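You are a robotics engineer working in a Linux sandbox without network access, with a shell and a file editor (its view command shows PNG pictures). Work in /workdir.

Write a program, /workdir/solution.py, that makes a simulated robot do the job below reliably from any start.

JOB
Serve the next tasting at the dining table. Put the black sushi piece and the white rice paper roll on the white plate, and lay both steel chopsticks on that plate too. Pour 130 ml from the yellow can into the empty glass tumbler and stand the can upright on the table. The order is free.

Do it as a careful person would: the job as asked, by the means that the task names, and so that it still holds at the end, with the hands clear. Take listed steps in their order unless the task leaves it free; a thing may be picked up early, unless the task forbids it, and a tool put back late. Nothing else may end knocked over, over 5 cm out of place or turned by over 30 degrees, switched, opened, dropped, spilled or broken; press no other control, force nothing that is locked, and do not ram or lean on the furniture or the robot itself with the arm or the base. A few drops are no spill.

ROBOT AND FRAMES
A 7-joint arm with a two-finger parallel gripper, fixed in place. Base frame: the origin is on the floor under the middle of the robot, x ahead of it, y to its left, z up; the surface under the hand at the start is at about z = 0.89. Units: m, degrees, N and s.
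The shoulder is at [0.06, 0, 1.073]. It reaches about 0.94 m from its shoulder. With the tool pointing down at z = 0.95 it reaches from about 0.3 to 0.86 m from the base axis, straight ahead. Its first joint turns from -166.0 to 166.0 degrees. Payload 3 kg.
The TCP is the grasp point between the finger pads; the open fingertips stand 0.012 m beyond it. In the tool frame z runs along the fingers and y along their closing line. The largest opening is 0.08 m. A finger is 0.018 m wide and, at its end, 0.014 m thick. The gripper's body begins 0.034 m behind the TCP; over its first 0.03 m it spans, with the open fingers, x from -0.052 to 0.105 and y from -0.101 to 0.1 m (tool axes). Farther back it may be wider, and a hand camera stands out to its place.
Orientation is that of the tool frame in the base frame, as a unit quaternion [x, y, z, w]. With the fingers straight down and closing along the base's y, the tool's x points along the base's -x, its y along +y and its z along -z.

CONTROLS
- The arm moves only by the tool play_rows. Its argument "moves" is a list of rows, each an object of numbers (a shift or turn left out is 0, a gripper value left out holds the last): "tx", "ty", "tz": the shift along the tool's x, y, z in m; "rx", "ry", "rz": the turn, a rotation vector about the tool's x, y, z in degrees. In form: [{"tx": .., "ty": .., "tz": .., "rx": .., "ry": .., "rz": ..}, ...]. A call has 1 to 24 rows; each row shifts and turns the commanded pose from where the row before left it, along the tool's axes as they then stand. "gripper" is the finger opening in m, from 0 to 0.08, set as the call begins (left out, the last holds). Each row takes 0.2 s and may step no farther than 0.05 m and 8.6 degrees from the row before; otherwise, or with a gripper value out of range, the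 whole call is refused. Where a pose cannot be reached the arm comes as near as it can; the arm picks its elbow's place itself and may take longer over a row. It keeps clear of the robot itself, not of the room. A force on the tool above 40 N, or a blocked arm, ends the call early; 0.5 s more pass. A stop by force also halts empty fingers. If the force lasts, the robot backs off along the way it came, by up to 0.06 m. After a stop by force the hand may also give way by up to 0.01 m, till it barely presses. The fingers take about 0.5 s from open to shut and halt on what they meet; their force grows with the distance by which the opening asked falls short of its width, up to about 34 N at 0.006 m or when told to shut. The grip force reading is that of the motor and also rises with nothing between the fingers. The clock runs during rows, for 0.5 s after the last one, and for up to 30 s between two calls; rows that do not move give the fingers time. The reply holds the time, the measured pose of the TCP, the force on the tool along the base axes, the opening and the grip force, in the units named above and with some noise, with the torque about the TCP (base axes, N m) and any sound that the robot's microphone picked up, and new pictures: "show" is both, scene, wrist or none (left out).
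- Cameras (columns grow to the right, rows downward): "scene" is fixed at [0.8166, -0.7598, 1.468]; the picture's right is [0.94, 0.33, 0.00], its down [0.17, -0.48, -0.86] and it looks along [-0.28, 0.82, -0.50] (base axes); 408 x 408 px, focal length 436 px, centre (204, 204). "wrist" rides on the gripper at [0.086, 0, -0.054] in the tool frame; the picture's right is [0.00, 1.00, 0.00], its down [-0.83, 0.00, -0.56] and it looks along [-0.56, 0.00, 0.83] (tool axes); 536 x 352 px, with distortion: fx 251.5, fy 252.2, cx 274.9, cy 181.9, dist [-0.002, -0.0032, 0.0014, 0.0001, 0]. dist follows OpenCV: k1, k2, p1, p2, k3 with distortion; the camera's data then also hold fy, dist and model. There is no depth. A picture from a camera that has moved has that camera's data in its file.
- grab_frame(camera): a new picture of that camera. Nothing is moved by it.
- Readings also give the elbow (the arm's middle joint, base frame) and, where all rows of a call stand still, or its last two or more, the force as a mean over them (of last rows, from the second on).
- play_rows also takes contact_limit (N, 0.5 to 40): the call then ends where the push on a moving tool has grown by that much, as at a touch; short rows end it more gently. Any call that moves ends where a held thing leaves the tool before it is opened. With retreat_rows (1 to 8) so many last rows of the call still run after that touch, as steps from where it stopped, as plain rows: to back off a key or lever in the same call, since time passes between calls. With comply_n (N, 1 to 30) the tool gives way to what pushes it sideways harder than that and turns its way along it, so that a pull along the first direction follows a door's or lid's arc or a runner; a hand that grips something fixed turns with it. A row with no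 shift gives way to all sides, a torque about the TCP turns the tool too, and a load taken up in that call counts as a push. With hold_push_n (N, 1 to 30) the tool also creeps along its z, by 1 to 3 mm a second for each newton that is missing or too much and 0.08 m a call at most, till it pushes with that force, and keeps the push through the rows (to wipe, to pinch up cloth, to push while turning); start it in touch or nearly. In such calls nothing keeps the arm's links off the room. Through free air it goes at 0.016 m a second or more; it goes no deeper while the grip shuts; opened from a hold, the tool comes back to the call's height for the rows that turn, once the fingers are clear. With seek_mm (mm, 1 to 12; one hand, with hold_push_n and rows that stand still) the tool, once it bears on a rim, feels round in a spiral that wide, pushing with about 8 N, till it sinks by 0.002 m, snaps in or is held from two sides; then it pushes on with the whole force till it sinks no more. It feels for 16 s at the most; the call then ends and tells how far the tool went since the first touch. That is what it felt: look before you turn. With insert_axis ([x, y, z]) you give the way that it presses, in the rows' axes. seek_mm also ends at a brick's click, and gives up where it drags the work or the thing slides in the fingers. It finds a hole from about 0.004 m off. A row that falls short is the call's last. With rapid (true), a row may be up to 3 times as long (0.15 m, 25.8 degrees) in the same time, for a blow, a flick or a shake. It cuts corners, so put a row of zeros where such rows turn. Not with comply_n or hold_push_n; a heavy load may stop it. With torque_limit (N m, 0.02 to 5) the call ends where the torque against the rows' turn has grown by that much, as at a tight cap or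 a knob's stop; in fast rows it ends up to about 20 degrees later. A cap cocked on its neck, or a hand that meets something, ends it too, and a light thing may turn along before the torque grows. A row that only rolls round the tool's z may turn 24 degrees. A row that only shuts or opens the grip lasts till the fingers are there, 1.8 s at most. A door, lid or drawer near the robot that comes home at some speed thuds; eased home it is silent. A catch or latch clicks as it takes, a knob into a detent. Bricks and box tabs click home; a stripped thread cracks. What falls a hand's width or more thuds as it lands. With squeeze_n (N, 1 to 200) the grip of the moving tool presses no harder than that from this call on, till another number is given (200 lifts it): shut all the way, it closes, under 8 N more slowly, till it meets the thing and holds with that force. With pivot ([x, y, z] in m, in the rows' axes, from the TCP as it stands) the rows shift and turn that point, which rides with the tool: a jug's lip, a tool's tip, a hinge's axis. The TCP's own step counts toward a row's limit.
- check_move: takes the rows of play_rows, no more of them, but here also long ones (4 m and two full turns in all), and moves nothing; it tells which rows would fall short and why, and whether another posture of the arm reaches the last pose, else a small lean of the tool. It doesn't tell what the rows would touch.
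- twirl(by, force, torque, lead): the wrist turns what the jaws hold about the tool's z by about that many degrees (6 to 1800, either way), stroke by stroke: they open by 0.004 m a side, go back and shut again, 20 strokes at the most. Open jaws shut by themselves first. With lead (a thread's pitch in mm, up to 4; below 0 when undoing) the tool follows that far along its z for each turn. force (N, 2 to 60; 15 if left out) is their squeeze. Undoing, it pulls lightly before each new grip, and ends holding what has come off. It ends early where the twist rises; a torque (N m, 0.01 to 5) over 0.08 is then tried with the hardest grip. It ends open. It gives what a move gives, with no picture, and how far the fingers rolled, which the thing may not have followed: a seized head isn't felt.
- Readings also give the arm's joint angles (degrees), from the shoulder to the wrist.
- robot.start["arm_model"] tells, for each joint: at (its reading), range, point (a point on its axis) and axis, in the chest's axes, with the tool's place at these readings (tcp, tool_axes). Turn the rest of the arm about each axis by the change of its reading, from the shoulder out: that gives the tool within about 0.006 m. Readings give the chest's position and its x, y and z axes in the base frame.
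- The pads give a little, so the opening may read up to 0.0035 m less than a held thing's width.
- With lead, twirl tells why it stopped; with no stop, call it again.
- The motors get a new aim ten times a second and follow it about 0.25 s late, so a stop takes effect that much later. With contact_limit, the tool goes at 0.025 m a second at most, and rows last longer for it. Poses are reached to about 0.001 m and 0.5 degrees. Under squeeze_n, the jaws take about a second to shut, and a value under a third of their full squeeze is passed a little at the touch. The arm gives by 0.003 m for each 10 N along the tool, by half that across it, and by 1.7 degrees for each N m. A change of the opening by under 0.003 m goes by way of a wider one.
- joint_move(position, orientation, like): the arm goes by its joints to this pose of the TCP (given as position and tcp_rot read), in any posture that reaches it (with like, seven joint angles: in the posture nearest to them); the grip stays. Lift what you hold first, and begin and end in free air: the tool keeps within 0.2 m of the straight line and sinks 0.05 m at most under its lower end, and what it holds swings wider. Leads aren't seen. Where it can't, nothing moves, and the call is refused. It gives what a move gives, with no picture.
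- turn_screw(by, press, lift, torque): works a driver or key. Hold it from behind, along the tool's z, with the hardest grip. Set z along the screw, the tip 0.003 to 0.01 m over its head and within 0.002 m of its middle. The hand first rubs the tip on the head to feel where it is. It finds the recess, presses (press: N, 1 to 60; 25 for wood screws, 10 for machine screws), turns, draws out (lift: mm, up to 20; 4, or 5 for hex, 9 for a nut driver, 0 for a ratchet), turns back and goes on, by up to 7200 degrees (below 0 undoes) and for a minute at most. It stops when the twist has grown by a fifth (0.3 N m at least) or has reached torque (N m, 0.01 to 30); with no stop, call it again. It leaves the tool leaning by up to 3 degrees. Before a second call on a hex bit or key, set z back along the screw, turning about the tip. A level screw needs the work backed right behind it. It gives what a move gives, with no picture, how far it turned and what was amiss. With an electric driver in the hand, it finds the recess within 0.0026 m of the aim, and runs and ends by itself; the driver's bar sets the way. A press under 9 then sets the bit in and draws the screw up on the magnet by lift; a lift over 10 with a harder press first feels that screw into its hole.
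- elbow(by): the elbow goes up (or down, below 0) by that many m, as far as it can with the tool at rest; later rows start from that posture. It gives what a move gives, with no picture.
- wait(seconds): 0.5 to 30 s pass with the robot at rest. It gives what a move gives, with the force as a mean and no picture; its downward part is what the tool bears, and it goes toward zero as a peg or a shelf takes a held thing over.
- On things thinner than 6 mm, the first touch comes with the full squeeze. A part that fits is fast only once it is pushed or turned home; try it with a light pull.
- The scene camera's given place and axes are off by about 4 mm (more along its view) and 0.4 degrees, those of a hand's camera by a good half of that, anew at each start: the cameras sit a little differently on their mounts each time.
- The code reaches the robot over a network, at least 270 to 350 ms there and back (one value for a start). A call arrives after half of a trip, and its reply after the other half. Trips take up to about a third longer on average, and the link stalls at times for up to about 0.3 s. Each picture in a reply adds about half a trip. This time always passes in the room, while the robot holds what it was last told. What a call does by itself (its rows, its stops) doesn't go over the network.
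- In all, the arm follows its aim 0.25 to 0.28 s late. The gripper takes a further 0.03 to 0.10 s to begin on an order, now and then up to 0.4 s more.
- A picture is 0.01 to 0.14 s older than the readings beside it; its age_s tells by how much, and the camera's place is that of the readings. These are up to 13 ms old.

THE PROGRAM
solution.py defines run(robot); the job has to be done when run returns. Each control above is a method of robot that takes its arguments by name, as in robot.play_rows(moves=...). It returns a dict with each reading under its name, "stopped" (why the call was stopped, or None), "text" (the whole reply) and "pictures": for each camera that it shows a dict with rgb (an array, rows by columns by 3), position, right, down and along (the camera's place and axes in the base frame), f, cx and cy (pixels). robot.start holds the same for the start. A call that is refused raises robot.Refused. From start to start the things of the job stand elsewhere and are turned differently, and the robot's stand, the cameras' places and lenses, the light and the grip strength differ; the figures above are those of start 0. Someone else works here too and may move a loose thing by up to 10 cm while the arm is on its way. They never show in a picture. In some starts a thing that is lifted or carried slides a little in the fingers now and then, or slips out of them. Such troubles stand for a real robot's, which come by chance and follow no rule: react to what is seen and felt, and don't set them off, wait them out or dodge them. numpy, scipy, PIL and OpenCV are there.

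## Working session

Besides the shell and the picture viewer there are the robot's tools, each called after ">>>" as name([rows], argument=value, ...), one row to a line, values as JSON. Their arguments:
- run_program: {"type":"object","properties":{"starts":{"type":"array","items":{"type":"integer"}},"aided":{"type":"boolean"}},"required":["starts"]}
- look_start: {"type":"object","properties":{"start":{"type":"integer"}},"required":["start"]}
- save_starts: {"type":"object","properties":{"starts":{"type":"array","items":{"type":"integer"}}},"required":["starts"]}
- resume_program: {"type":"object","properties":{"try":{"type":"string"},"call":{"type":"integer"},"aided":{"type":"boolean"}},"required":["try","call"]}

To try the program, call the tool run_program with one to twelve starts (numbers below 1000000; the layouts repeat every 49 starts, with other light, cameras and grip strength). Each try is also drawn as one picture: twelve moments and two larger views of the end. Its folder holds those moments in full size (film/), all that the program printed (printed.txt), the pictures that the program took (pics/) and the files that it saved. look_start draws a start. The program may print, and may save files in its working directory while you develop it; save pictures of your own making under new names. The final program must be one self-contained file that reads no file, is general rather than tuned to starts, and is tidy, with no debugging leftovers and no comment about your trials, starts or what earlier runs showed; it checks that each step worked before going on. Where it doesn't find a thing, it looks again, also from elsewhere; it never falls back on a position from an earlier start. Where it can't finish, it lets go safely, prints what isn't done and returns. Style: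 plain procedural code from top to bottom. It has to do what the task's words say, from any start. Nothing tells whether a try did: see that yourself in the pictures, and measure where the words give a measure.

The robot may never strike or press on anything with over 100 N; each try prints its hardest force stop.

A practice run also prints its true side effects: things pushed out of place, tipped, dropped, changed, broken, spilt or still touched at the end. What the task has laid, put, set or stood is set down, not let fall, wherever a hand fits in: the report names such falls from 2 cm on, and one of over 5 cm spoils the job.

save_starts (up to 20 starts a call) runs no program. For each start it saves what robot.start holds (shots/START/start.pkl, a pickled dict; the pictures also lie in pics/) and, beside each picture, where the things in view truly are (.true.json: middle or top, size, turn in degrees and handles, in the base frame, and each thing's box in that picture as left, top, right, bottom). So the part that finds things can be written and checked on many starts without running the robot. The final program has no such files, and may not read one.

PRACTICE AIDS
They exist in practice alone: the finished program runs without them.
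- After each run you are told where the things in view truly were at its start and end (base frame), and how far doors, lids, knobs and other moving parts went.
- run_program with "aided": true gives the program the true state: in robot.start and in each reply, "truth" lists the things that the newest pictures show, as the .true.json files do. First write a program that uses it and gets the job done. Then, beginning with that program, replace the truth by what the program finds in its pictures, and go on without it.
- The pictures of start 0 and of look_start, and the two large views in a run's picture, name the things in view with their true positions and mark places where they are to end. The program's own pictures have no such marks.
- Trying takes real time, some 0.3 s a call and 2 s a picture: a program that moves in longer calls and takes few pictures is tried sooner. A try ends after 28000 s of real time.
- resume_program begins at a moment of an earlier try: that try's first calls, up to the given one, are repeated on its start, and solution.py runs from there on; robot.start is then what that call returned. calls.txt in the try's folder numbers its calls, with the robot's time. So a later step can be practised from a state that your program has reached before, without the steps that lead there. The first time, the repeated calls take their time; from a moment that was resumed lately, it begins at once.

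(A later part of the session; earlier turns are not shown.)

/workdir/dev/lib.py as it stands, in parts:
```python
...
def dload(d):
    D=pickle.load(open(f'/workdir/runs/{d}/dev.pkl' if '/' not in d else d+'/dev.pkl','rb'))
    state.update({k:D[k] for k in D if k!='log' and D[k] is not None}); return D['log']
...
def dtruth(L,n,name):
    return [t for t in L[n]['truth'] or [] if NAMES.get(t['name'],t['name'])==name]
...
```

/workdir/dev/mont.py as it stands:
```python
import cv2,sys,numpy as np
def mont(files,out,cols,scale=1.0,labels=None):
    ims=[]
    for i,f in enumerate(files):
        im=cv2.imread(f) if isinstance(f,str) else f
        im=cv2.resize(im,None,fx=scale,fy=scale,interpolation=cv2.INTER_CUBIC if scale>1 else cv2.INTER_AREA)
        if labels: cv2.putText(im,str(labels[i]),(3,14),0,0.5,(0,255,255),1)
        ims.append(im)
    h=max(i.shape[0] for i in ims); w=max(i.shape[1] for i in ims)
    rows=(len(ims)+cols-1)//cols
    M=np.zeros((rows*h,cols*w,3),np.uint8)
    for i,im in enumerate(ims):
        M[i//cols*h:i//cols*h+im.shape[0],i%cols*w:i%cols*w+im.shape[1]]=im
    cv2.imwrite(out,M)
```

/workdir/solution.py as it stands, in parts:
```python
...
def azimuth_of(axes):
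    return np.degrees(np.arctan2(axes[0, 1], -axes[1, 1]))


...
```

View /workdir/dev/m1.png

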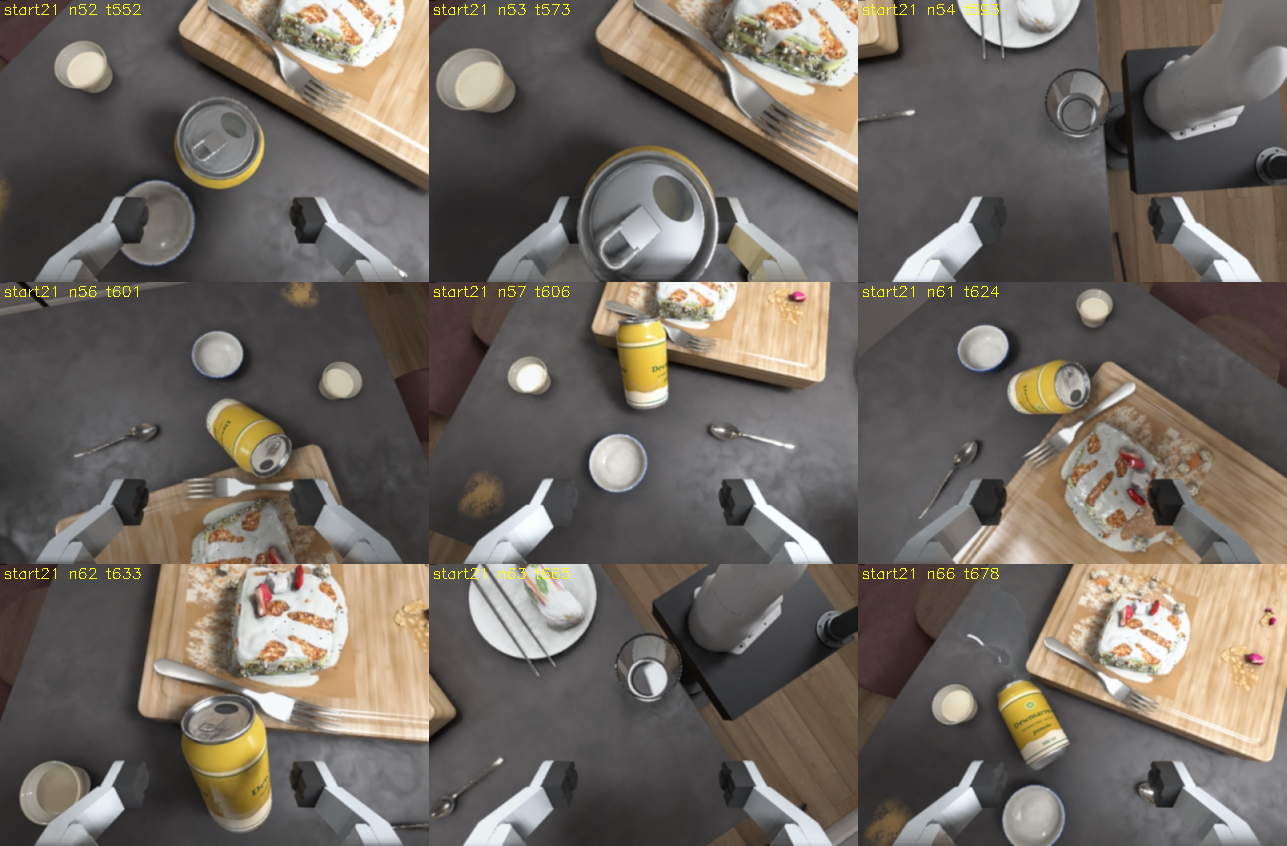

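```bash
cd /workdir && grep -H -E "slipped" runs/*/log.txt | cut -c1-200; echo; grep -c "pick can" runs/*/log.txt | awk -F: '{s+=$2; if($2>0)n++} END{print s,n}'; echo; grep -H "pick can" runs/024*/log.txt | cut -c1-200; grep -H "slide n" runs/024*/log.txt | awk '{print}' | cut -c1-170 | head -100
```

```text
runs/013_start14/log.txt: 122.5 TROUBLE in follow the chopstick slipped out of the fingers [ 0.5795 -0.1618  0.9225] 0.0002
runs/013_start14/log.txt: 186.8 TROUBLE in follow the chopstick slipped out of the fingers [0.543  0.0244 0.9299] 0.0
runs/013_start14/log.txt: 360.7 TROUBLE in follow the chopstick slipped out of the fingers [0.4006 0.2281 0.9506] 0.0
runs/013_start14/log.txt: 776.9 TROUBLE in follow the can slipped out of the fingers [0.2045 0.5381 1.0093] 0.0
runs/013_start5/log.txt: 439.4 TROUBLE in follow the can slipped out of the fingers [0.4466 0.5291 1.0433] 0.0
runs/013_start7/log.txt: 213.9 TROUBLE in follow the chopstick slipped out of the fingers [ 0.6624 -0.1273  0.9226] 0.0001
runs/013_start7/log.txt: 298.9 TROUBLE in follow the chopstick slipped out of the fingers [ 0.6458 -0.0275  1.0206] 0.0001
runs/013_start7/log.txt: 377.6 TROUBLE in follow the chopstick slipped out of the fingers [ 0.6656 -0.0634  0.9529] 0.0
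runs/016_start14/log.txt: 130.5 TROUBLE in follow the chopstick slipped out of the fingers [ 0.5725 -0.1438  0.923 ] 0.0
runs/016_start9/log.txt: 406.1 TROUBLE in follow the chopstick slipped out of the fingers [ 0.7291 -0.078   0.9254] 0.0001
runs/016_start9/log.txt: 810.3 TROUBLE in follow the can slipped out of the fingers [0.3786 0.5251 1.0173] 0.0289
runs/018_start14/log.txt: 127.5 TROUBLE in follow the chopstick slipped out of the fingers [ 0.5215 -0.0709  0.925 ] 0.0
runs/018_start21/log.txt: 215.6 TROUBLE in follow the chopstick slipped out of the fingers [ 0.4494 -0.4648  0.9221] 0.0
runs/018_start21/log.txt: 567.8 TROUBLE in follow the can slipped out of the fingers [0.7469 0.0518 1.0341] 0.0
runs/019_start27/log.txt:3416.1 TROUBLE in follow the can slipped out of the fingers [0.3532 0.4888 1.0312] 0.0
runs/019_start33/log.txt: 124.5 TROUBLE in follow the chopstick slipped out of the fingers [0.501  0.0079 0.9221] 0.0
runs/024_start21/log.txt: 126.1 TROUBLE in follow the chopstick slipped out of the fingers [ 0.4896 -0.3773  0.9225] 0.0001
runs/024_start21/log.txt: 583.1 TROUBLE in follow the can slipped out of the fingers [0.7988 0.0431 1.0119] 0.0

75 40

runs/024_start14/log.txt: 586.4 pick can [0.5445 0.6573 1.0021] w 0.0633 F 24.3 hole 155 rel 0.4 [-21.  -0.  29.]
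runs/024_start14/log.txt: 677.9 pick can [0.3028 0.5762 1.0025] w 0.0629 F 24.3 hole 52 rel 0.1 [-20.  -0.  30.]
runs/024_start21/log.txt: 575.9 pick can [0.7981 0.0437 1.0025] w 0.0633 F 22.1 hole -52 rel -0.1 [-21.  -0.  29.]
runs/024_start23/log.txt: 543.0 pick can [0.4362 0.5643 1.006 ] w 0.0631 F 26.2 hole 26 rel -0.0 [-23.  -0.  29.]
runs/024_start27/log.txt: 524.9 pick can [0.5359 0.4978 1.0035] w 0.0626 F 27.4 hole 0 rel 0.2 [-19.   1.  30.]
runs/024_start76/log.txt: 592.6 pick can [0.5357 0.4973 1.0027] w 0.0632 F 26.7 hole 0 rel -0.1 [-17.   1.  28.]
runs/024_start9/log.txt: 608.2 pick can [0.4236 0.582  1.0015] w 0.0633 F 24.6 hole -51 rel 0.2 [-21.  -0.  29.]
runs/024_start14/log.txt: 586.4    slide n54 0 [0. 0. 0.] [-20.   0.  29.] true tilt 0 0.0633
runs/024_start14/log.txt: 608.8    slide n55 -2 [-4. -0.  5.] [-26.   0.  34.] true tilt 0 0.0627
runs/024_start14/log.txt: 699.5    slide n62 0 [0. 0. 0.] [-20.   0.  30.] true tilt 0 0.0629
runs/024_start14/log.txt: 801.2    slide n64 0 [0. 0. 0.] [-20.   0.  29.] true tilt 48 0.0629
runs/024_start14/log.txt: 813.0    slide n66 -2 [0. 0. 0.] [-20.  -0.  30.] true tilt 63 0.0629
runs/024_start14/log.txt: 828.5    slide n67 -2 [0. 0. 0.] [-19.  -0.  30.] true tilt 67 0.0629
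runs/024_start14/log.txt: 843.3    slide n68 -2 [0. 0. 0.] [-20.   1.  30.] true tilt 71 0.0629
runs/024_start14/log.txt: 858.6    slide n69 -2 [0. 0. 0.] [-20.   1.  29.] true tilt 75 0.0629
runs/024_start14/log.txt: 874.1    slide n70 -2 [0. 0. 0.] [-20.  -0.  30.] true tilt 79 0.0629
runs/024_start14/log.txt: 889.6    slide n71 -2 [0. 0. 0.] [-20.  -0.  29.] true tilt 83 0.0629
runs/024_start14/log.txt: 996.8    slide n72 0 [0. 0. 0.] [-19.   0.  30.] true tilt 84 0.0629
runs/024_start14/log.txt:1042.2    slide n73 -2 [0. 0. 0.] [-19.   0.  30.] true tilt 85 0.0629
runs/024_start14/log.txt:1150.8    slide n74 0 [0. 0. 0.] [-20.  -0.  30.] true tilt 48 0.0629
runs/024_start14/log.txt:1159.3    slide n75 4 [ 0.  0. -0.] [-17.   0.  32.] true tilt 3 0.063
runs/024_start14/log.txt:1175.6    slide n76 4 [ 0.  0. -0.] [-17.  -0.  32.] true tilt 1 0.063
runs/024_start23/log.txt: 562.9    slide n56 4 [-2.  0.  1.] [-23.  -0.  33.] true tilt 5 0.0631
runs/024_start23/log.txt: 664.5    slide n58 6 [-2.  0.  0.] [-23.  -0.  32.] true tilt 44 0.0631
runs/024_start23/log.txt: 678.1    slide n60 2 [-2.  0.  1.] [-24.  -0.  33.] true tilt 64 0.0631
runs/024_start23/log.txt: 693.8    slide n61 4 [-2.  0.  0.] [-23.  -0.  33.] true tilt 68 0.0631
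runs/024_start23/log.txt: 709.4    slide n62 4 [-2.  0.  0.] [-23.  -0.  33.] true tilt 72 0.0631
runs/024_start23/log.txt: 725.0    slide n63 6 [-2.  0.  0.] [-23.   0.  34.] true tilt 76 0.0631
runs/024_start23/log.txt: 740.3    slide n64 4 [-2.  0.  0.] [-23.  -0.  33.] true tilt 80 0.0631
runs/024_start23/log.txt: 786.5    slide n65 4 [-2.  0.  0.] [-23.  -0.  33.] true tilt 83 0.0631
runs/024_start23/log.txt: 894.0    slide n66 4 [-2.  0.  0.] [-23.  -0.  33.] true tilt 84 0.0631
runs/024_start23/log.txt:1003.0    slide n67 4 [-2.  0.  0.] [-23.   1.  33.] true tilt 49 0.063
runs/024_start23/log.txt:1011.8    slide n68 4 [-2.  0.  0.] [-23.  -0.  33.] true tilt 1 0.063
runs/024_start23/log.txt:1020.5    slide n69 6 [-3.  0. -0.] [-22.  -0.  35.] true tilt 4 0.063
runs/024_start27/log.txt: 544.1    slide n49 0 [0. 0. 0.] [-19.  -0.  30.] true tilt 1 0.0626
runs/024_start27/log.txt: 645.6    slide n51 -2 [-2.  0.  1.] [-19.   0.  33.] true tilt 45 0.0626
runs/024_start27/log.txt: 655.9    slide n53 0 [-1.  0.  1.] [-19.  -0.  33.] true tilt 58 0.0626
runs/024_start27/log.txt: 671.6    slide n54 0 [0. 0. 0.] [-19.   0.  32.] true tilt 62 0.0626
runs/024_start27/log.txt: 687.0    slide n55 -2 [-0.  0.  0.] [-19.  -0.  33.] true tilt 66 0.0626
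runs/024_start27/log.txt: 702.6    slide n56 0 [0. 0. 0.] [-20.  -0.  32.] true tilt 70 0.0626
runs/024_start27/log.txt: 718.1    slide n57 -2 [-0.  0.  0.] [-19.   1.  32.] true tilt 74 0.0626
runs/024_start27/log.txt: 733.4    slide n58 0 [0. 0. 0.] [-19.   0.  33.] true tilt 78 0.0625
runs/024_start27/log.txt: 749.1    slide n59 -2 [-0.  0.  0.] [-19.   0.  33.] true tilt 82 0.0625
runs/024_start27/log.txt: 794.5    slide n60 -2 [-0.  0.  0.] [-20.   0.  32.] true tilt 84 0.0625
runs/024_start27/log.txt: 901.3    slide n61 4 [-2. -0.  1.] [-19.  -0.  33.] true tilt 84 0.0625
runs/024_start27/log.txt:1008.1    slide n62 4 [-2. -0.  1.] [-20.   0.  33.] true tilt 85 0.0625
runs/024_start27/log.txt:1117.2    slide n63 4 [-2.  0.  0.] [-18.   1.  34.] true tilt 40 0.0625
runs/024_start27/log.txt:1125.7    slide n64 6 [-2. -0.  0.] [-18.  -0.  34.] true tilt 2 0.0625
runs/024_start27/log.txt:1135.2    slide n65 6 [-2. -0.  0.] [-18.  -0.  34.] true tilt 0 0.0625
runs/024_start76/log.txt: 611.5    slide n61 0 [0. 0. 0.] [-17.   0.  28.] true tilt 1 0.0632
runs/024_start76/log.txt: 713.4    slide n63 0 [0. 0. 0.] [-17.   0.  28.] true tilt 47 0.0632
runs/024_start76/log.txt: 725.6    slide n65 4 [-0.  0. -1.] [-15.  -0.  30.] true tilt 59 0.0632
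runs/024_start76/log.txt: 741.2    slide n66 0 [0. 0. 0.] [-15.   0.  30.] true tilt 63 0.0632
runs/024_start76/log.txt: 756.8    slide n67 10 [-0.  0. -2.] [-15.  -0.  30.] true tilt 67 0.0632
runs/024_start76/log.txt: 772.5    slide n68 6 [ 0.  0. -1.] [-15.   0.  30.] true tilt 71 0.0632
runs/024_start76/log.txt: 788.1    slide n69 2 [ 0.  0. -0.] [-16.   0.  30.] true tilt 75 0.0632
runs/024_start76/log.txt: 803.8    slide n70 0 [0. 0. 0.] [-16.  -0.  30.] true tilt 78 0.0632
runs/024_start76/log.txt: 850.4    slide n71 0 [0. 0. 0.] [-15.  -0.  30.] true tilt 82 0.063
runs/024_start76/log.txt: 895.8    slide n72 10 [-0.  0. -2.] [-15.  -0.  30.] true tilt 84 0.063
runs/024_start76/log.txt:1002.9    slide n73 10 [-0.  0. -2.] [-15.   0.  30.] true tilt 84 0.063
runs/024_start76/log.txt:1112.6    slide n74 6 [-0.  0. -1.] [-15.   0.  31.] true tilt 43 0.063
runs/024_start76/log.txt:1121.1    slide n75 4 [-0.  0. -1.] [-15.  -1.  30.] true tilt 2 0.063
runs/024_start76/log.txt:1131.1    slide n76 4 [-0.  0. -1.] [-15.  -0.  31.] true tilt 1 0.063
runs/024_start9/log.txt: 630.1    slide n59 0 [0. 0. 0.] [-21.   0.  29.] true tilt 1 0.0633
runs/024_start9/log.txt: 731.7    slide n61 -2 [-0. -0.  0.] [-21.  -1.  28.] true tilt 48 0.0633
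runs/024_start9/log.txt: 743.1    slide n63 -4 [0. 0. 1.] [-21.   0.  28.] true tilt 62 0.0633
runs/024_start9/log.txt: 758.5    slide n64 -4 [0. 0. 1.] [-21.   0.  29.] true tilt 66 0.0633
runs/024_start9/log.txt: 773.9    slide n65 -8 [ 2.  0. -0.] [-21.   0.  28.] true tilt 70 0.0633
runs/024_start9/log.txt: 789.3    slide n66 -4 [ 2.  0. -1.] [-21.  -0.  28.] true tilt 74 0.0633
runs/024_start9/log.txt: 804.3    slide n67 -4 [0. 0. 1.] [-20.  -0.  29.] true tilt 78 0.0633
runs/024_start9/log.txt: 819.6    slide n68 -4 [0. 0. 1.] [-21.  -1.  28.] true tilt 82 0.0633
runs/024_start9/log.txt: 864.8    slide n69 -2 [0. 0. 0.] [-21.   0.  28.] true tilt 84 0.0633
runs/024_start9/log.txt: 971.3    slide n70 -2 [0. 0. 0.] [-21.   1.  29.] true tilt 84 0.0633
runs/024_start9/log.txt:1080.2    slide n71 -2 [-0. -0.  0.] [-21.  -0.  29.] true tilt 47 0.0633
runs/024_start9/log.txt:1088.7    slide n72 0 [0. 0. 0.] [-21.   0.  29.] true tilt 1 0.0633
runs/024_start9/log.txt:1099.5    slide n73 0 [0. 0. 0.] [-20.  -0.  28.] true tilt 0 0.0633
```

```bash
cd /workdir && cat src/p4_find.py src/p5_plan.py
```

```text
# ---------------------------------------------------------------- finding things

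def kind(key):
    return key.split()[0]


def twins(key):
    return [thing for other, thing in known.items() if other != key and thing['name'] == kind(key)]


def is_on_plate(thing):
    return apart(thing['at'], known['plate']['at']) < 0.078


def certainty(thing):
    """Above 1 for a thing that counts as found. A chopstick stands out less on the plate."""
    crowded = thing['name'] == 'chopstick' and is_on_plate(thing)
    return thing['score'] / SURE[thing['name']] / (0.7 if crowded else 1)


def remember(key, thing):
    """Notes where a thing is. It then counts as an obstacle by its own outline, not by the height map."""
    if key == 'plate' and key in known:
        for served in (known[other] for other in SLOTS if other in known and is_on_plate(known[other])):
            served['at'] = served['at'] + thing['at'] - known[key]['at']
    known[key] = dict(thing, key=key, foot=resting_height(thing['name'], thing['at']))
    if 'fixed' in state:
        covered = distance_to(thing, state['grid']) < 0.012
        state['fixed'][covered] = np.where(distance_to(known['board'], state['grid'][covered]) < 0, BOARD, TABLE)
    return known[key]


def look_at(target, slant, used):
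    """A picture of a place from a side that is not in the list of used ones; slant is the view's run per unit of fall."""
    options = list(itertools.product(bearing(target) + np.arange(-180, 180, 15), slant + np.array([0, 0.2, 0.45])))
    poses = []
    for azimuth, run in options:
        axes = tool_axes(azimuth, 68 - np.degrees(np.arctan(run)))
        poses.append((at_height(target, 1.21) - run * (1.21 - target[2]) * direction(azimuth) - axes @ CAMERA, axes))
    joints, room = solve(poses)
    azimuths, runs = np.array(options).T
    travel = abs(np.degrees(joints) - state['reply']['joint angles']).max(1)
    score = np.minimum(room, 15) - 60 * runs - 0.02 * travel - sum(0.12 * np.maximum(0, 90 - abs(wrap(azimuths - a))) for a in used)
    for i in np.argsort(-score)[:10]:
        if room[i] > 0 and jump(poses[i], joints[i]):
            used.append(azimuths[i])
            return photograph()
    raise Trouble('a place could not be looked at')


def survey():
    """Pictures of the whole table from above; each time they are taken from other places."""
    count = state['surveys'] = state.get('surveys', 0) + 1
    angles = np.arange(88, -67, -22) if count % 2 else np.arange(-77, 100, 22)
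    views = []
    for angle in angles:
        axes = tool_axes(angle - 90, 56)
        goal = polar(angle, 0.55 if count % 2 else 0.6, 1.4) - axes @ CAMERA, axes
        if jump(goal, solve([goal])[0][0]):
            views.append(photograph())
    if len(views) < 4:
        raise Trouble('the table could not be looked over')
    return views


def inspect(key, guess):
    """Looks closely for a thing around a guess. Gives the thing, or None."""
    name = kind(key)
    slant = {'can': 0.45, 'plate': 0.25, 'tumbler': 0.25, 'chopstick': 0.15}.get(name, 0.08)
    used = []
    for _ in range(3):
        views = [look_at(guess['at'], slant, used) for _ in range(2)]
        found = SEE[name](views, guess['at'], NEARBY, twins(key))
        if certainty(found) > 1 and apart(found['at'], guess['at']) < 0.025:
            return dict(found, opening=see_opening(views, found)) if name == 'can' else found
        guess = max((SEE[name]([view], guess['at'], NEARBY, twins(key)) for view in views), key=certainty)
        if certainty(guess) < 0.8:
            break
    return None


def locate(key):
    """Finds a thing where it was last seen or, failing that, anywhere on the table."""
    found = inspect(key, known[key]) if key in known else None
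    if not found:
        views, rejected = survey(), twins(key)
        while not found and len(rejected) < 3:
            rejected.append(SEE[kind(key)](views, known['table']['at'], EVERYWHERE, rejected))
            found = inspect(key, rejected[-1])
    if not found:
        raise Trouble(f'the {kind(key)} was not found')
    return remember(key, found)


def learn_table():
    """Finds the table and what is on it, and corrects the camera's mount by looks at the plate."""
    known.clear()
    state.pop('fixed', None)
    views = survey()
    state['tint'] = table_tint(views)
    ahead = polar(0, 0.4, TABLE)
    plate = see_plate(views, ahead, EVERYWHERE)
    if plate['score'] < SURE['plate']:
        raise Trouble('the plate was not found')
    used = []
    state['mount'] = fit_mount(views + [look_at(plate['at'], 0.25, used) for _ in range(3)], plate)
    known['plate'], known['board'] = plate, see_board(views, ahead, 0.8)
    known['table'] = see_table(views, known['board']['at'], 0.4)
    if known['board']['score'] < 0.45 or known['table']['score'] < 0.25:
        raise Trouble('the table with the board was not made out')
    map_heights(views)
    for key in ('plate', 'tumbler', 'can', *SLOTS):
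        thing = SEE[kind(key)](views, known['table']['at'], EVERYWHERE, twins(key))
        if certainty(thing) > 0.6:
            remember(key, thing)


# ---------------------------------------------------------------- planning

def obstacles(*without):
    """The height map with the known things and the robot's own column in it, a little widened."""
    grid, fixed = state['grid'], state['fixed']
    heights = np.where(fixed == FOOD_TOP, np.maximum(spread(-spread(-fixed, 3), 3), BOARD), fixed)
    for key, thing in known.items():
        if 'foot' in thing and key not in without:
            covered = distance_to(thing, grid) < 0.004
            heights[covered] = np.maximum(heights[covered], thing['foot'] + HEIGHT[thing['name']])
    heights[reach(grid) < 0.11] = FREE_AIR
    return spread(heights, 3)


def depth_in(heights, points):
    """How far each point lies below the height map."""
    grid = state['grid']
    cells = np.clip(((points - grid[0, 0])[..., :2] / CELL).round().astype(int), 0, len(grid) - 1)
    return heights[cells[..., 1], cells[..., 0]] - points[..., 2]


def crowding(heights, poses, points=HAND):
    """For each pose: 0 where points of the tool keep clear of everything, else a cost that grows with the overlap."""
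    overlap = np.array([np.maximum(depth_in(heights, p + points @ axes.T) + 0.005, 0) for p, axes in poses])
    return overlap.max(1) / 0.004 + overlap.sum(1) / 0.1


def cramp(room):
    """The cost of being near the limits of the joints."""
    return np.where(room < 2, np.inf, np.maximum(0, 12 - room) / 8)


def brink(points):
    """The cost of holding a thing near the edge of the table or beyond it."""
    return np.maximum(0, distance_to(known['table'], points) + 0.08) / 0.04


def moved(thing, grasp, centre, turn, foot):
    """The hand's pose when a thing in this grasp has been turned and stood on another place."""
    p = centre + spin(turn) @ (grasp[0] - thing['at'])
    return at_height(p, grasp[0][2] + foot - thing['foot']), spin(turn) @ grasp[1]


def as_held(thing, grasp):
    """A thing as it is once the fingers have shut: they draw a can or a chopstick to their middle."""
    p, axes = grasp
    if thing['name'] not in ('can', 'chopstick'):
        return dict(thing)
    return dict(thing, at=thing['at'] + axes[:, 1] * ((p - thing['at']) @ axes[:, 1]), yaw=azimuth_of(axes))


def opening_for(thing, grasp):
    return min(0.08, GRIP[thing['name']][0] + 3 * max(0, distance_to(thing, grasp[0])))


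def slot_poses(key, thing, grasp, layout):
    """The hand's two poses, half a turn apart, that put a thing on its place on the plate."""
    centre = known['plate']['at'] + spin(layout) @ np.r_[SLOTS[key], 0]
    return [moved(thing, grasp, centre, layout + flip - thing['yaw'], resting_height(thing['name'], centre)) for flip in (0, 180)]


def choose_layout():
    """The way the chopsticks are to lie, so that the hand has room at each place on the plate."""
    layouts = bearing(known['plate']['at']) + np.arange(0, 360, 15)
    heights = spread(obstacles('plate', *SLOTS), 5)
    poses = [(at_height(known['plate']['at'] + spin(layout) @ np.r_[slot, 0], 0.92), tool_axes(layout + flip, pitch))
             for layout in layouts for slot in SLOTS.values() for pitch in (90, 65) for flip in (0, 180)]
    cost = (np.minimum(cramp(solve(poses)[1]), 9) + crowding(heights, poses)).reshape(len(layouts), -1, 2)
    return layouts[np.argmin(cost.min(2).sum(1) + 0.3 * cost.mean((1, 2)) + 0.1 * abs(np.cos(np.radians(layouts - layouts[0]))))]


def approach(grasp):
    """From a grasp back out into free air."""
    p, axes = grasp
    before = p - 0.065 * axes[:, 2], axes
    return [grasp, (p + 0.02 * UP, axes), before, above(*before)]


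def rank_grasps(thing, grasps, cost):
    """The grasps that the arm can make, best first, each with the joint angles for the pose above it."""
    heights, thin = obstacles(thing['key']), thing['name'] == 'chopstick'
    paths = [approach(grasp) for grasp in grasps]
    joints, room = solve_paths(paths)
    cost = cost + cramp(room) + crowding(heights, grasps) + crowding(heights, [path[2] for path in paths])
    beside = np.where(heights > thing['foot'] + (0.003 if thin else 0.015), heights, 0)
    for i, grasp in enumerate(grasps):
        fingers = np.concatenate(finger_points(opening_for(thing, grasp)))
        cost[i] += (0.5 if thin else 0.15) * crowding(beside, [grasp], fingers)[0]
        cost[i] += 2 * sum(apart(p, grasp[0]) < 0.015 and abs(axes - grasp[1]).max() < 0.2 for p, axes in state['blocked'])
    return [(grasps[i], joints[i], cost[i]) for i in np.argsort(cost) if np.isfinite(cost[i])]


def serving_grasps(thing):
    """Grasps across a chopstick or a piece of food from which it can also be put on the plate. Where room is short,
    the hand leans, rolls, takes hold off the middle, or comes down aside of a chopstick or askew to it."""
    lift, *choices = {
        'chopstick': (0.002, (100, 90, 80, 70, 62, 55), (0,), np.arange(-0.06, 0.07, 0.02), (0, -0.027, 0.027), (0, -25, 25)),
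        'sushi': (0.005, (100, 90, 80, 70, 60), (0, -10, 10, -18, 18), (0,), (0,), (0,)),
        'roll': (0.013, (100, 90, 80, 72, 65, 58), (0, -8, 8, -16, 16), (0, -0.012, 0.012), (0,), (0,)),
    }[thing['name']]
    along, grasps, cost = direction(thing['yaw']), [], []
    for flip, pitch, roll, shift, aside, skew in itertools.product((0, 180), *choices):
        axes = spin(roll, along) @ tool_axes(thing['yaw'] + flip + skew, pitch)
        tips = -(np.concatenate(finger_points(GRIP[thing['name']][0])) @ axes[2]).min()
        p = thing['at'] + shift * along + aside * (1 - abs(skew) / 100) * axes[:, 1]
        grasps.append((at_height(p, thing['foot'] + max(tips + 0.002, 0.012 + lift)), axes))
        off_middle = shift / OUTLINE[thing['name']][0]
        cost.append(abs(pitch - 90) / 25 + abs(roll) / 14 + 9 * off_middle ** 2 + abs(aside) / 0.05 + abs(skew) / 35)
    places = [p for grasp in grasps for p in slot_poses(thing['key'], as_held(thing, grasp), grasp, state['layout'])]
    placing = cramp(solve(places)[1]) + crowding(obstacles(thing['key']), places)
    return rank_grasps(thing, grasps, np.array(cost) + placing.reshape(-1, 2).min(1))


def can_grasp(centre, azimuth, pitch=CAN_PITCH):
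    return at_height(centre, CAN_TOP - CAN_HOLD[1]) - CAN_HOLD[0] * direction(azimuth), tool_axes(azimuth, pitch)


def pour_pose(can, pour, tilt):
    """The hand's pose at a tilt of the held can. The can pours toward pour['toward'], which is pour['offset'] left of
    the fingers' azimuth. It starts beside the tumbler, with its foot pour['foot'] over the table, and its lip comes
    in over the rim as low as its wall allows."""
    (p, axes), ahead, a = can['grasp'], direction(pour['toward']), np.radians(tilt)
    tip = spin(tilt, np.cross(UP, ahead))
    turn = tip @ spin(pour['toward'] - pour['offset'] - azimuth_of(axes))
    for_wall = TUMBLER_RIM + min(0.048, (0.016 + 0.028 * np.cos(a)) / max(np.sin(a), 0.01))
    for_foot = TABLE + pour['foot'] + HEIGHT['can'] * np.cos(a) + 0.006 * np.sin(a)
    lip = at_height(known['tumbler']['at'], max(for_wall, for_foot)) - ahead * (0.012 + 0.0012 * max(0, 55 - tilt))
    return lip - tip @ (0.026 * ahead) + turn @ (p - at_height(can['at'], CAN_TOP)), turn @ axes


def possible_pours():
    """The ways in which the arm can tilt the can over the tumbler, best first. Tilted sideways, it twists the grip less."""
    pours = [dict(offset=offset, toward=bearing(known['tumbler']['at']) + side, foot=foot)
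             for offset in range(-45, 46, 15) for side in range(-180, 180, 15) for foot in (0.02, 0.065)]
    p, axes = can_grasp(np.zeros(3), 0)
    can = dict(name='can', at=np.zeros(3), yaw=0, foot=TABLE, grasp=(p, axes))
    paths = [[pour_pose(can, pour, tilt) for tilt in (0, 25, 45, 65, 80, 95)] for pour in pours]
    load = np.concatenate([HAND, (body_points(can) - p) @ axes])
    heights = obstacles('can', 'tumbler')
    room = solve_paths(paths)[1]
    cost = cramp(room - 4) - room / 100 + [crowding(heights, path, load).max() for path in paths]
    risk = np.array([10 * (pour['foot'] - 0.02) + (45 - abs(pour['offset'])) / 100 + 0.5 * brink(path[0][0])
                     for pour, path in zip(pours, paths)])
    return [dict(pours[i], cost=cost[i] + risk[i]) for i in np.argsort(cost + risk) if cost[i] < 1.5]


def pours_for(pours, offset):
    """The pours that suit a can whose hole lies this far left of the fingers' azimuth, best first."""
    fitting = [dict(pour, cost=pour['cost'] + abs(wrap(offset - pour['offset'])) / 12) for pour in pours]
    return sorted((pour for pour in fitting if abs(wrap(offset - pour['offset'])) <= 15), key=lambda pour: pour['cost'])


def can_grasps(can, pours):
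    """Grasps of the can; those from which it can be poured at once come first. The fingers hold best on its flats."""
    options = list(itertools.product(can['opening'] + np.arange(0, 360, 90 / CAN_SIDES), (CAN_PITCH, 36, 28)))
    fitting = [pours_for(pours, can['opening'] - azimuth) if pitch == CAN_PITCH else [] for azimuth, pitch in options]
    cost = np.array([fit[0]['cost'] if fit else 4.5 + (CAN_PITCH - pitch) / 10 for fit, (_, pitch) in zip(fitting, options)])
    azimuths = np.array(options)[:, 0]
    cost += abs(wrap(azimuths - bearing(can['at']))) / 400 + abs(wrap(CAN_SIDES * (azimuths - can['opening']))) / 90
    return rank_grasps(can, [can_grasp(can['at'], *option) for option in options], cost)


def standing_poses(pours):
    """Poses that stand the held can on a free part of the table. Given pours, it is to suit one of them when taken anew."""
    can, grid, heights = state['held'], state['grid'], obstacles('can')
    gap = CELL * cv2.distanceTransform((heights < TABLE + 0.003).astype(np.uint8), cv2.DIST_L2, 5)
    free = (gap > 0.045) & (distance_to(known['table'], grid) < -0.08) & (reach(grid) > 0.38) & (reach(grid) < 0.8)
    cost = np.where(free, apart(grid, pose()[0]) + 3 * np.maximum(0, 0.09 - gap) + 2 * np.maximum(0, reach(grid) - 0.62), np.inf)
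    spots = []
    while len(spots) < 6 and np.isfinite(cost.min()):
        spots.append(grid[np.unravel_index(np.argmin(cost), cost.shape)])
        cost[apart(grid, spots[-1]) < 0.06] = np.inf
    turns, options = np.arange(0, 360, 10), []
    for order, spot in enumerate(spots + [can['at']]):
        poses = [moved(can, can['grasp'], spot, turn, TABLE) for turn in turns]
        cost = cramp(solve_paths([approach(p) for p in poses])[1]) + crowding(heights, poses) + 0.15 * order
        cost += [abs(heading(*p) - heading(*pose())) / 150 for p in poses]
        if pours:
            again = [can_grasp(spot, azimuth) for azimuth in turns]
            ease = cramp(solve_paths([approach(p) for p in again])[1] - 4) + crowding(heights, again)
            fit = np.array([(pours_for(pours, can['opening'] + turn) or [dict(cost=9)])[0]['cost'] for turn in turns])
            cost += [np.minimum(ease + fit[(i - np.arange(len(turns))) % len(turns)], 9).min() for i in range(len(turns))]
        options += [(c, p, dict(can, at=at_height(spot, CAN_TOP))) for c, p in zip(cost, poses) if np.isfinite(c)]
    return [option[1:] for option in sorted(options, key=lambda option: option[0])]


def cheapest_cells(toll, first, last):
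    """The cells on the cheapest way through a block of tolls above 0."""
    steps = np.array(list(itertools.product((-1, 0, 1), repeat=3)))
    lengths = np.linalg.norm(steps, axis=1)
    toll = np.pad(toll, 1, constant_values=np.inf)
    left = np.full(toll.shape, np.inf)
    left[tuple(last + 1)] = 0
    for _ in range(sum(toll.shape)):
        left = np.minimum(left, toll + grey_erosion(left, structure=-lengths.reshape(3, 3, 3)))
    cells = [first + 1]
    while left[tuple(cells[-1])] > 0:
        around = cells[-1] + steps
        cells.append(around[np.argmin(left[tuple(around.T)] + lengths)])
    return np.array(cells) - 1


def route(goal, clearance):
    """A way for the held thing to a place over a goal. It leads round what stands on the table rather than over it,
    so that the thing stays low. The way is sought by bearing, reach and the part of its turn that the hand has made."""
    (p0, axes0), (p1, axes1), held = pose(), goal, state['held']
    (angle0, angle1), (reach0, reach1) = bearing(np.array([p0, p1])), reach(np.array([p0, p1]))
    turn = heading(p1, axes1) - heading(p0, axes0)
    lean = Rotation.from_matrix(axes0.T @ spin(angle0 - angle1 - turn) @ axes1).as_rotvec(degrees=True)
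    parts = np.linspace(0, 1, 2 + int((abs(turn) + np.linalg.norm(lean)) / 10))
    angles = np.unique(np.r_[np.arange(min(angle0, angle1) - 18, max(angle0, angle1) + 18, 1.5), angle0, angle1])
    radii = np.unique(np.r_[np.arange(min(reach0, reach1, 0.55) - 0.1, max(reach0, reach1) + 0.12, 0.015), reach0, reach1])

    def pose_at(part, angle, radius, z):
        return polar(angle, radius, z), spin(angle - angle0 + part * turn) @ axes0 @ spin(part, lean)

    heights, hand = obstacles(held['key']), p0 + HAND @ axes0.T
    for point in hand[depth_in(heights, hand) > 0]:  # there is nothing where the hand is
        heights = np.where(apart(state['grid'], point) < 0.011, np.minimum(heights, point[2] - 0.008), heights)
    points = np.concatenate([HAND + 0.012 * axes0[2], held['points'], *finger_points(held['width'])])

    def least_heights(ground, part, angle, radii):
        p, axes = pose_at(part, angle, 0, 0)
        return depth_in(ground, p + np.outer(radii, direction(angle))[:, None] + points @ axes.T).max(1)

    with_skirt = heights + 0.1 * (spread(heights, 5) + spread(heights, 9) - 2 * heights)
    lift = np.array([[least_heights(with_skirt, part, angle, radii) for angle in angles] for part in parts])
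    room = solve([pose_at(part, angle0, radius, max(p0[2], p1[2]) + 0.01) for part in parts for radius in radii])[1]
    toll = 0.1 + (lift - lift.min()) / 0.004 + 5 * np.minimum(cramp(room), 20).reshape(len(parts), 1, -1)
    toll += 4 * brink(state['axis'] + direction(angles)[:, None] * radii[:, None])
    first, last = (np.array([part, angles.searchsorted(angle), radii.searchsorted(radius)])
                   for part, angle, radius in ((0, angle0, reach0), (len(parts) - 1, angle1, reach1)))
    way = [(parts[i], angles[j], radii[k]) for i, j, k in cheapest_cells(toll, first, last)]
    z = maximum_filter1d([least_heights(heights, *place)[0] + clearance for place in way], 3)
    z[0], z[-1] = max(z[0], p0[2]), max(z[-1], p1[2])
    z = (z - 0.02 * abs(np.subtract.outer(range(len(z)), range(len(z))))).max(1)
    return [pose_at(*place, height) for place, height in zip(way, z)]
```

```bash
cd /workdir && ls runs/018_start21 runs/013_start5; grep -H "^CAN_HOLD\|^CAN_SQ\|'can': (0.08" runs/01[3689]_start*/solution.py 2>/dev/null | awk -F: '{print $2,$3,$4}' | sort | uniq -c; for r in 013_start14 013_start5 016_start9 018_start21 019_start27; do echo == $r; grep -B4 -A1 "can slipped" runs/$r/log.txt | cut -c1-170; done; python - <<'E'
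exec(open('dev/lib.py').read())
for r,t0 in (('013_start14',776.9),('013_start5',439.4),('016_start9',810.3),('018_start21',567.8),('019_start27',3416.1)):
    L=dload(r); print(r)
    idx=[n for n in range(len(L)) if L[n]['t'] is not None and L[n]['t']<t0][-2:]+[n for n in range(len(L)) if L[n]['t'] is not None and L[n]['t']>t0][:4]
    for n in idx:
        for t in dtruth(L,n,'can'): print('  ',n,L[n]['t'],t['centre'],t.get('tilt'),t['yaw'],L[n]['pose'][0],round(azimuth_of(L[n]['pose'][1])),L[n]['width'])
E
```

```text
runs/013_start5:
calls.txt
dev.pkl
film
film.png
log.txt
pics
printed.txt
solution.py

runs/018_start21:
calls.txt
dev.pkl
film
film.png
log.txt
pics
printed.txt
solution.py
     20     'roll'  (0.064, 6, 0.03, 0.058), 'can'  (0.08, 24, 0.045, 0.072),
     12     'roll'  (0.064, 6, 0.03, 0.058), 'can'  (0.08, 24, 0.052, 0.072),
     32 CAN_HOLD = (0.004, 0.022)  # the can is held this far short of its axis and below its top  
== 013_start14
 757.0    see_can [1v n78] can [0.3137 0.5726] yaw 0 sc 0.30
 757.0 is_unmoved can [0.3139 0.5727] yaw 0 sc 0.42 open 216 -> True [0.3625 0.5652 1.0331] 0.08 
 770.2 pick can [0.3139 0.5727] yaw 0 sc 0.42 open 216 <82> -> None [0.3176 0.5718 1.0065] 0.0646 24.6
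 775.0 STOP play_rows stopped in row 10: the held thing left the tool; the commanded pose is now the measured one
 776.9 TROUBLE in follow the can slipped out of the fingers [0.2045 0.5381 1.0093] 0.0
 786.7    see_tumbler [2v n81] tumbler [0.0575 0.371 ] yaw 0 sc 0.67
== 013_start5
 420.2    see_can [1v n47] can [0.5193 0.6341] yaw 0 sc 0.38
 420.2 is_unmoved can [0.5197 0.6342] yaw 0 sc 0.44 open 144 -> True [0.528  0.5862 1.0342] 0.0797 
 433.2 pick can [0.5197 0.6342] yaw 0 sc 0.44 open 144 <69> -> None [0.5195 0.6289 1.0063] 0.0649 25.6
 437.6 STOP play_rows stopped in row 8: the held thing left the tool; the commanded pose is now the measured one
 439.4 TROUBLE in follow the can slipped out of the fingers [0.4466 0.5291 1.0433] 0.0
 449.7    see_tumbler [2v n50] tumbler [0.2724 0.3921] yaw 0 sc 0.71
== 016_start9
 790.9    see_can [1v n74] can [0.3935 0.5393] yaw 0 sc 0.38
 790.9 is_unmoved can [0.3942 0.5401] yaw 0 sc 0.42 open 285 -> True [0.3531 0.5667 1.0346] 0.08 
 803.1 pick can [0.3942 0.5401] yaw 0 sc 0.42 open 285 <80> -> None [0.3913 0.5429 1.0058] 0.0648 24.2
 807.1 TOUCH [0.3795 0.5247 1.0072] [-2.0, -0.7, 3.1] 0.0687
 810.3 TROUBLE in follow the can slipped out of the fingers [0.3786 0.5251 1.0173] 0.0289
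 822.0    see_tumbler [2v n77] tumbler [0.1644 0.2697] yaw 0 sc 0.60
== 018_start21
 555.3    slide n54 0 [-14.  -1.  14.] [-42.   1.  49.] true tilt 1 0.0652
 555.3 TROUBLE in carry the can slid in the fingers [0.7464 0.0526 1.0152] 0.0652
 555.3    slide n55 -4 [-14.   0.  15.] [-42.   1.  49.] true tilt 1 0.0652
 566.0 STOP play_rows stopped in row 6: the held thing left the tool; the commanded pose is now the measured one
 567.8 TROUBLE in follow the can slipped out of the fingers [0.7469 0.0518 1.0341] 0.0
 580.4    see_tumbler [2v n57] tumbler [0.2912 0.0457] yaw 0 sc 0.46
== 019_start27
3344.6    see_tumbler [1v n268] tumbler [0.4056 0.4468] yaw 0 sc 0.65
3344.6 check_tumbler -> True [0.3195 0.5122 1.0138] 0.0645 
3410.5 weigh (60,) -2.42 -0.7 tilt 0.0
3414.2 STOP play_rows stopped in row 15: the held thing left the tool; the commanded pose is now the measured one
3416.1 TROUBLE in follow the can slipped out of the fingers [0.3532 0.4888 1.0312] 0.0
3428.4    see_tumbler [2v n270] tumbler [0.4062 0.4464] yaw 0 sc 0.69
013_start14
   78 757.0 [0.313, 0.573, 0.95] 0 34.0 [0.3625 0.5652 1.0331] 171 0.08
   79 767.7 [0.313, 0.573, 0.95] 0 34.0 [0.3181 0.5722 0.9884] 171 0.0646
   80 783.7 [0.202, 0.547, 0.922] 90 109.0 [0.0809 0.4619 1.1161] -104 0.0796
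   81 786.7 [0.202, 0.547, 0.922] 90 109.0 [0.1489 0.347  1.1159] 165 0.0796
   82 790.3 [0.202, 0.547, 0.922] 90 109.0 [0.2832 0.4598 1.1104] 135 0.0796
   83 794.7 [0.202, 0.547, 0.922] 90 109.0 [0.1269 0.6164 1.1112] -45 0.0796
013_start5
   47 420.2 [0.519, 0.634, 0.95] 0 -40.0 [0.528  0.5862 1.0342] 99 0.0797
   48 430.8 [0.518, 0.633, 0.95] 0 -40.0 [0.5189 0.6286 0.9882] 99 0.0649
   49 446.4 [0.489, 0.603, 0.95] 0 -38.0 [0.3408 0.3268 1.1159] 136 0.08
   50 449.7 [0.489, 0.603, 0.95] 0 -38.0 [0.3373 0.4611 1.116 ] -133 0.08
   51 454.2 [0.489, 0.603, 0.95] 0 -38.0 [0.5356 0.4635 1.1107] 144 0.08
   52 459.0 [0.489, 0.603, 0.95] 0 -38.0 [0.3574 0.5947 1.1102] -36 0.08
016_start9
   74 790.9 [0.394, 0.539, 0.95] 0 109.0 [0.3531 0.5667 1.0346] -32 0.08
   75 800.8 [0.395, 0.54, 0.95] 0 109.0 [0.3903 0.5431 0.9873] -31 0.0648
   76 819.3 [0.387, 0.516, 0.95] 0 124.0 [0.1047 0.3441 1.1161] -51 0.0801
   77 822.0 [0.387, 0.516, 0.95] 0 124.0 [0.238  0.3297 1.1156] -141 0.0801
   78 826.5 [0.387, 0.516, 0.95] 0 124.0 [0.473  0.4679 1.1105] 149 0.0801
   79 830.8 [0.387, 0.516, 0.95] 0 124.0 [0.3025 0.6047 1.1106] -46 0.0801
018_start21
   54 555.3 [0.747, 0.048, 0.951] 1 58.0 [0.7464 0.0526 1.0152] -70 0.0652
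   55 555.3 [0.747, 0.048, 0.951] 1 58.0 [0.7464 0.0526 1.0152] -70 0.0652
   56 577.5 [0.744, 0.046, 0.95] 0 59.0 [0.3209 0.1358 1.1158] -109 0.0797
   57 580.4 [0.744, 0.046, 0.95] 0 59.0 [0.381  0.0153 1.1158] 161 0.0797
   58 585.0 [0.744, 0.046, 0.95] 0 59.0 [ 0.7261 -0.0571  1.1104] 79 0.0797
   59 589.9 [0.744, 0.046, 0.95] 0 59.0 [0.7389 0.1621 1.1104] -86 0.0797
019_start27
   267 3344.6 [0.322, 0.509, 0.977] 1 145.0 [0.3195 0.5122 1.0138] -53 0.0645
   268 3344.6 [0.322, 0.509, 0.977] 1 144.0 [0.3195 0.5122 1.0138] -53 0.0645
   269 3424.8 [0.325, 0.521, 0.95] 0 151.0 [0.3477 0.5223 1.1156] -53 0.08
   270 3428.4 [0.325, 0.521, 0.95] 0 151.0 [0.3304 0.3898 1.1159] 37 0.08
   271 3432.0 [0.325, 0.521, 0.95] 0 151.0 [0.273  0.4117 1.1103] 44 0.08
   272 3435.8 [0.325, 0.521, 0.95] 0 151.0 [0.2764 0.5687 1.1102] -46 0.08
```

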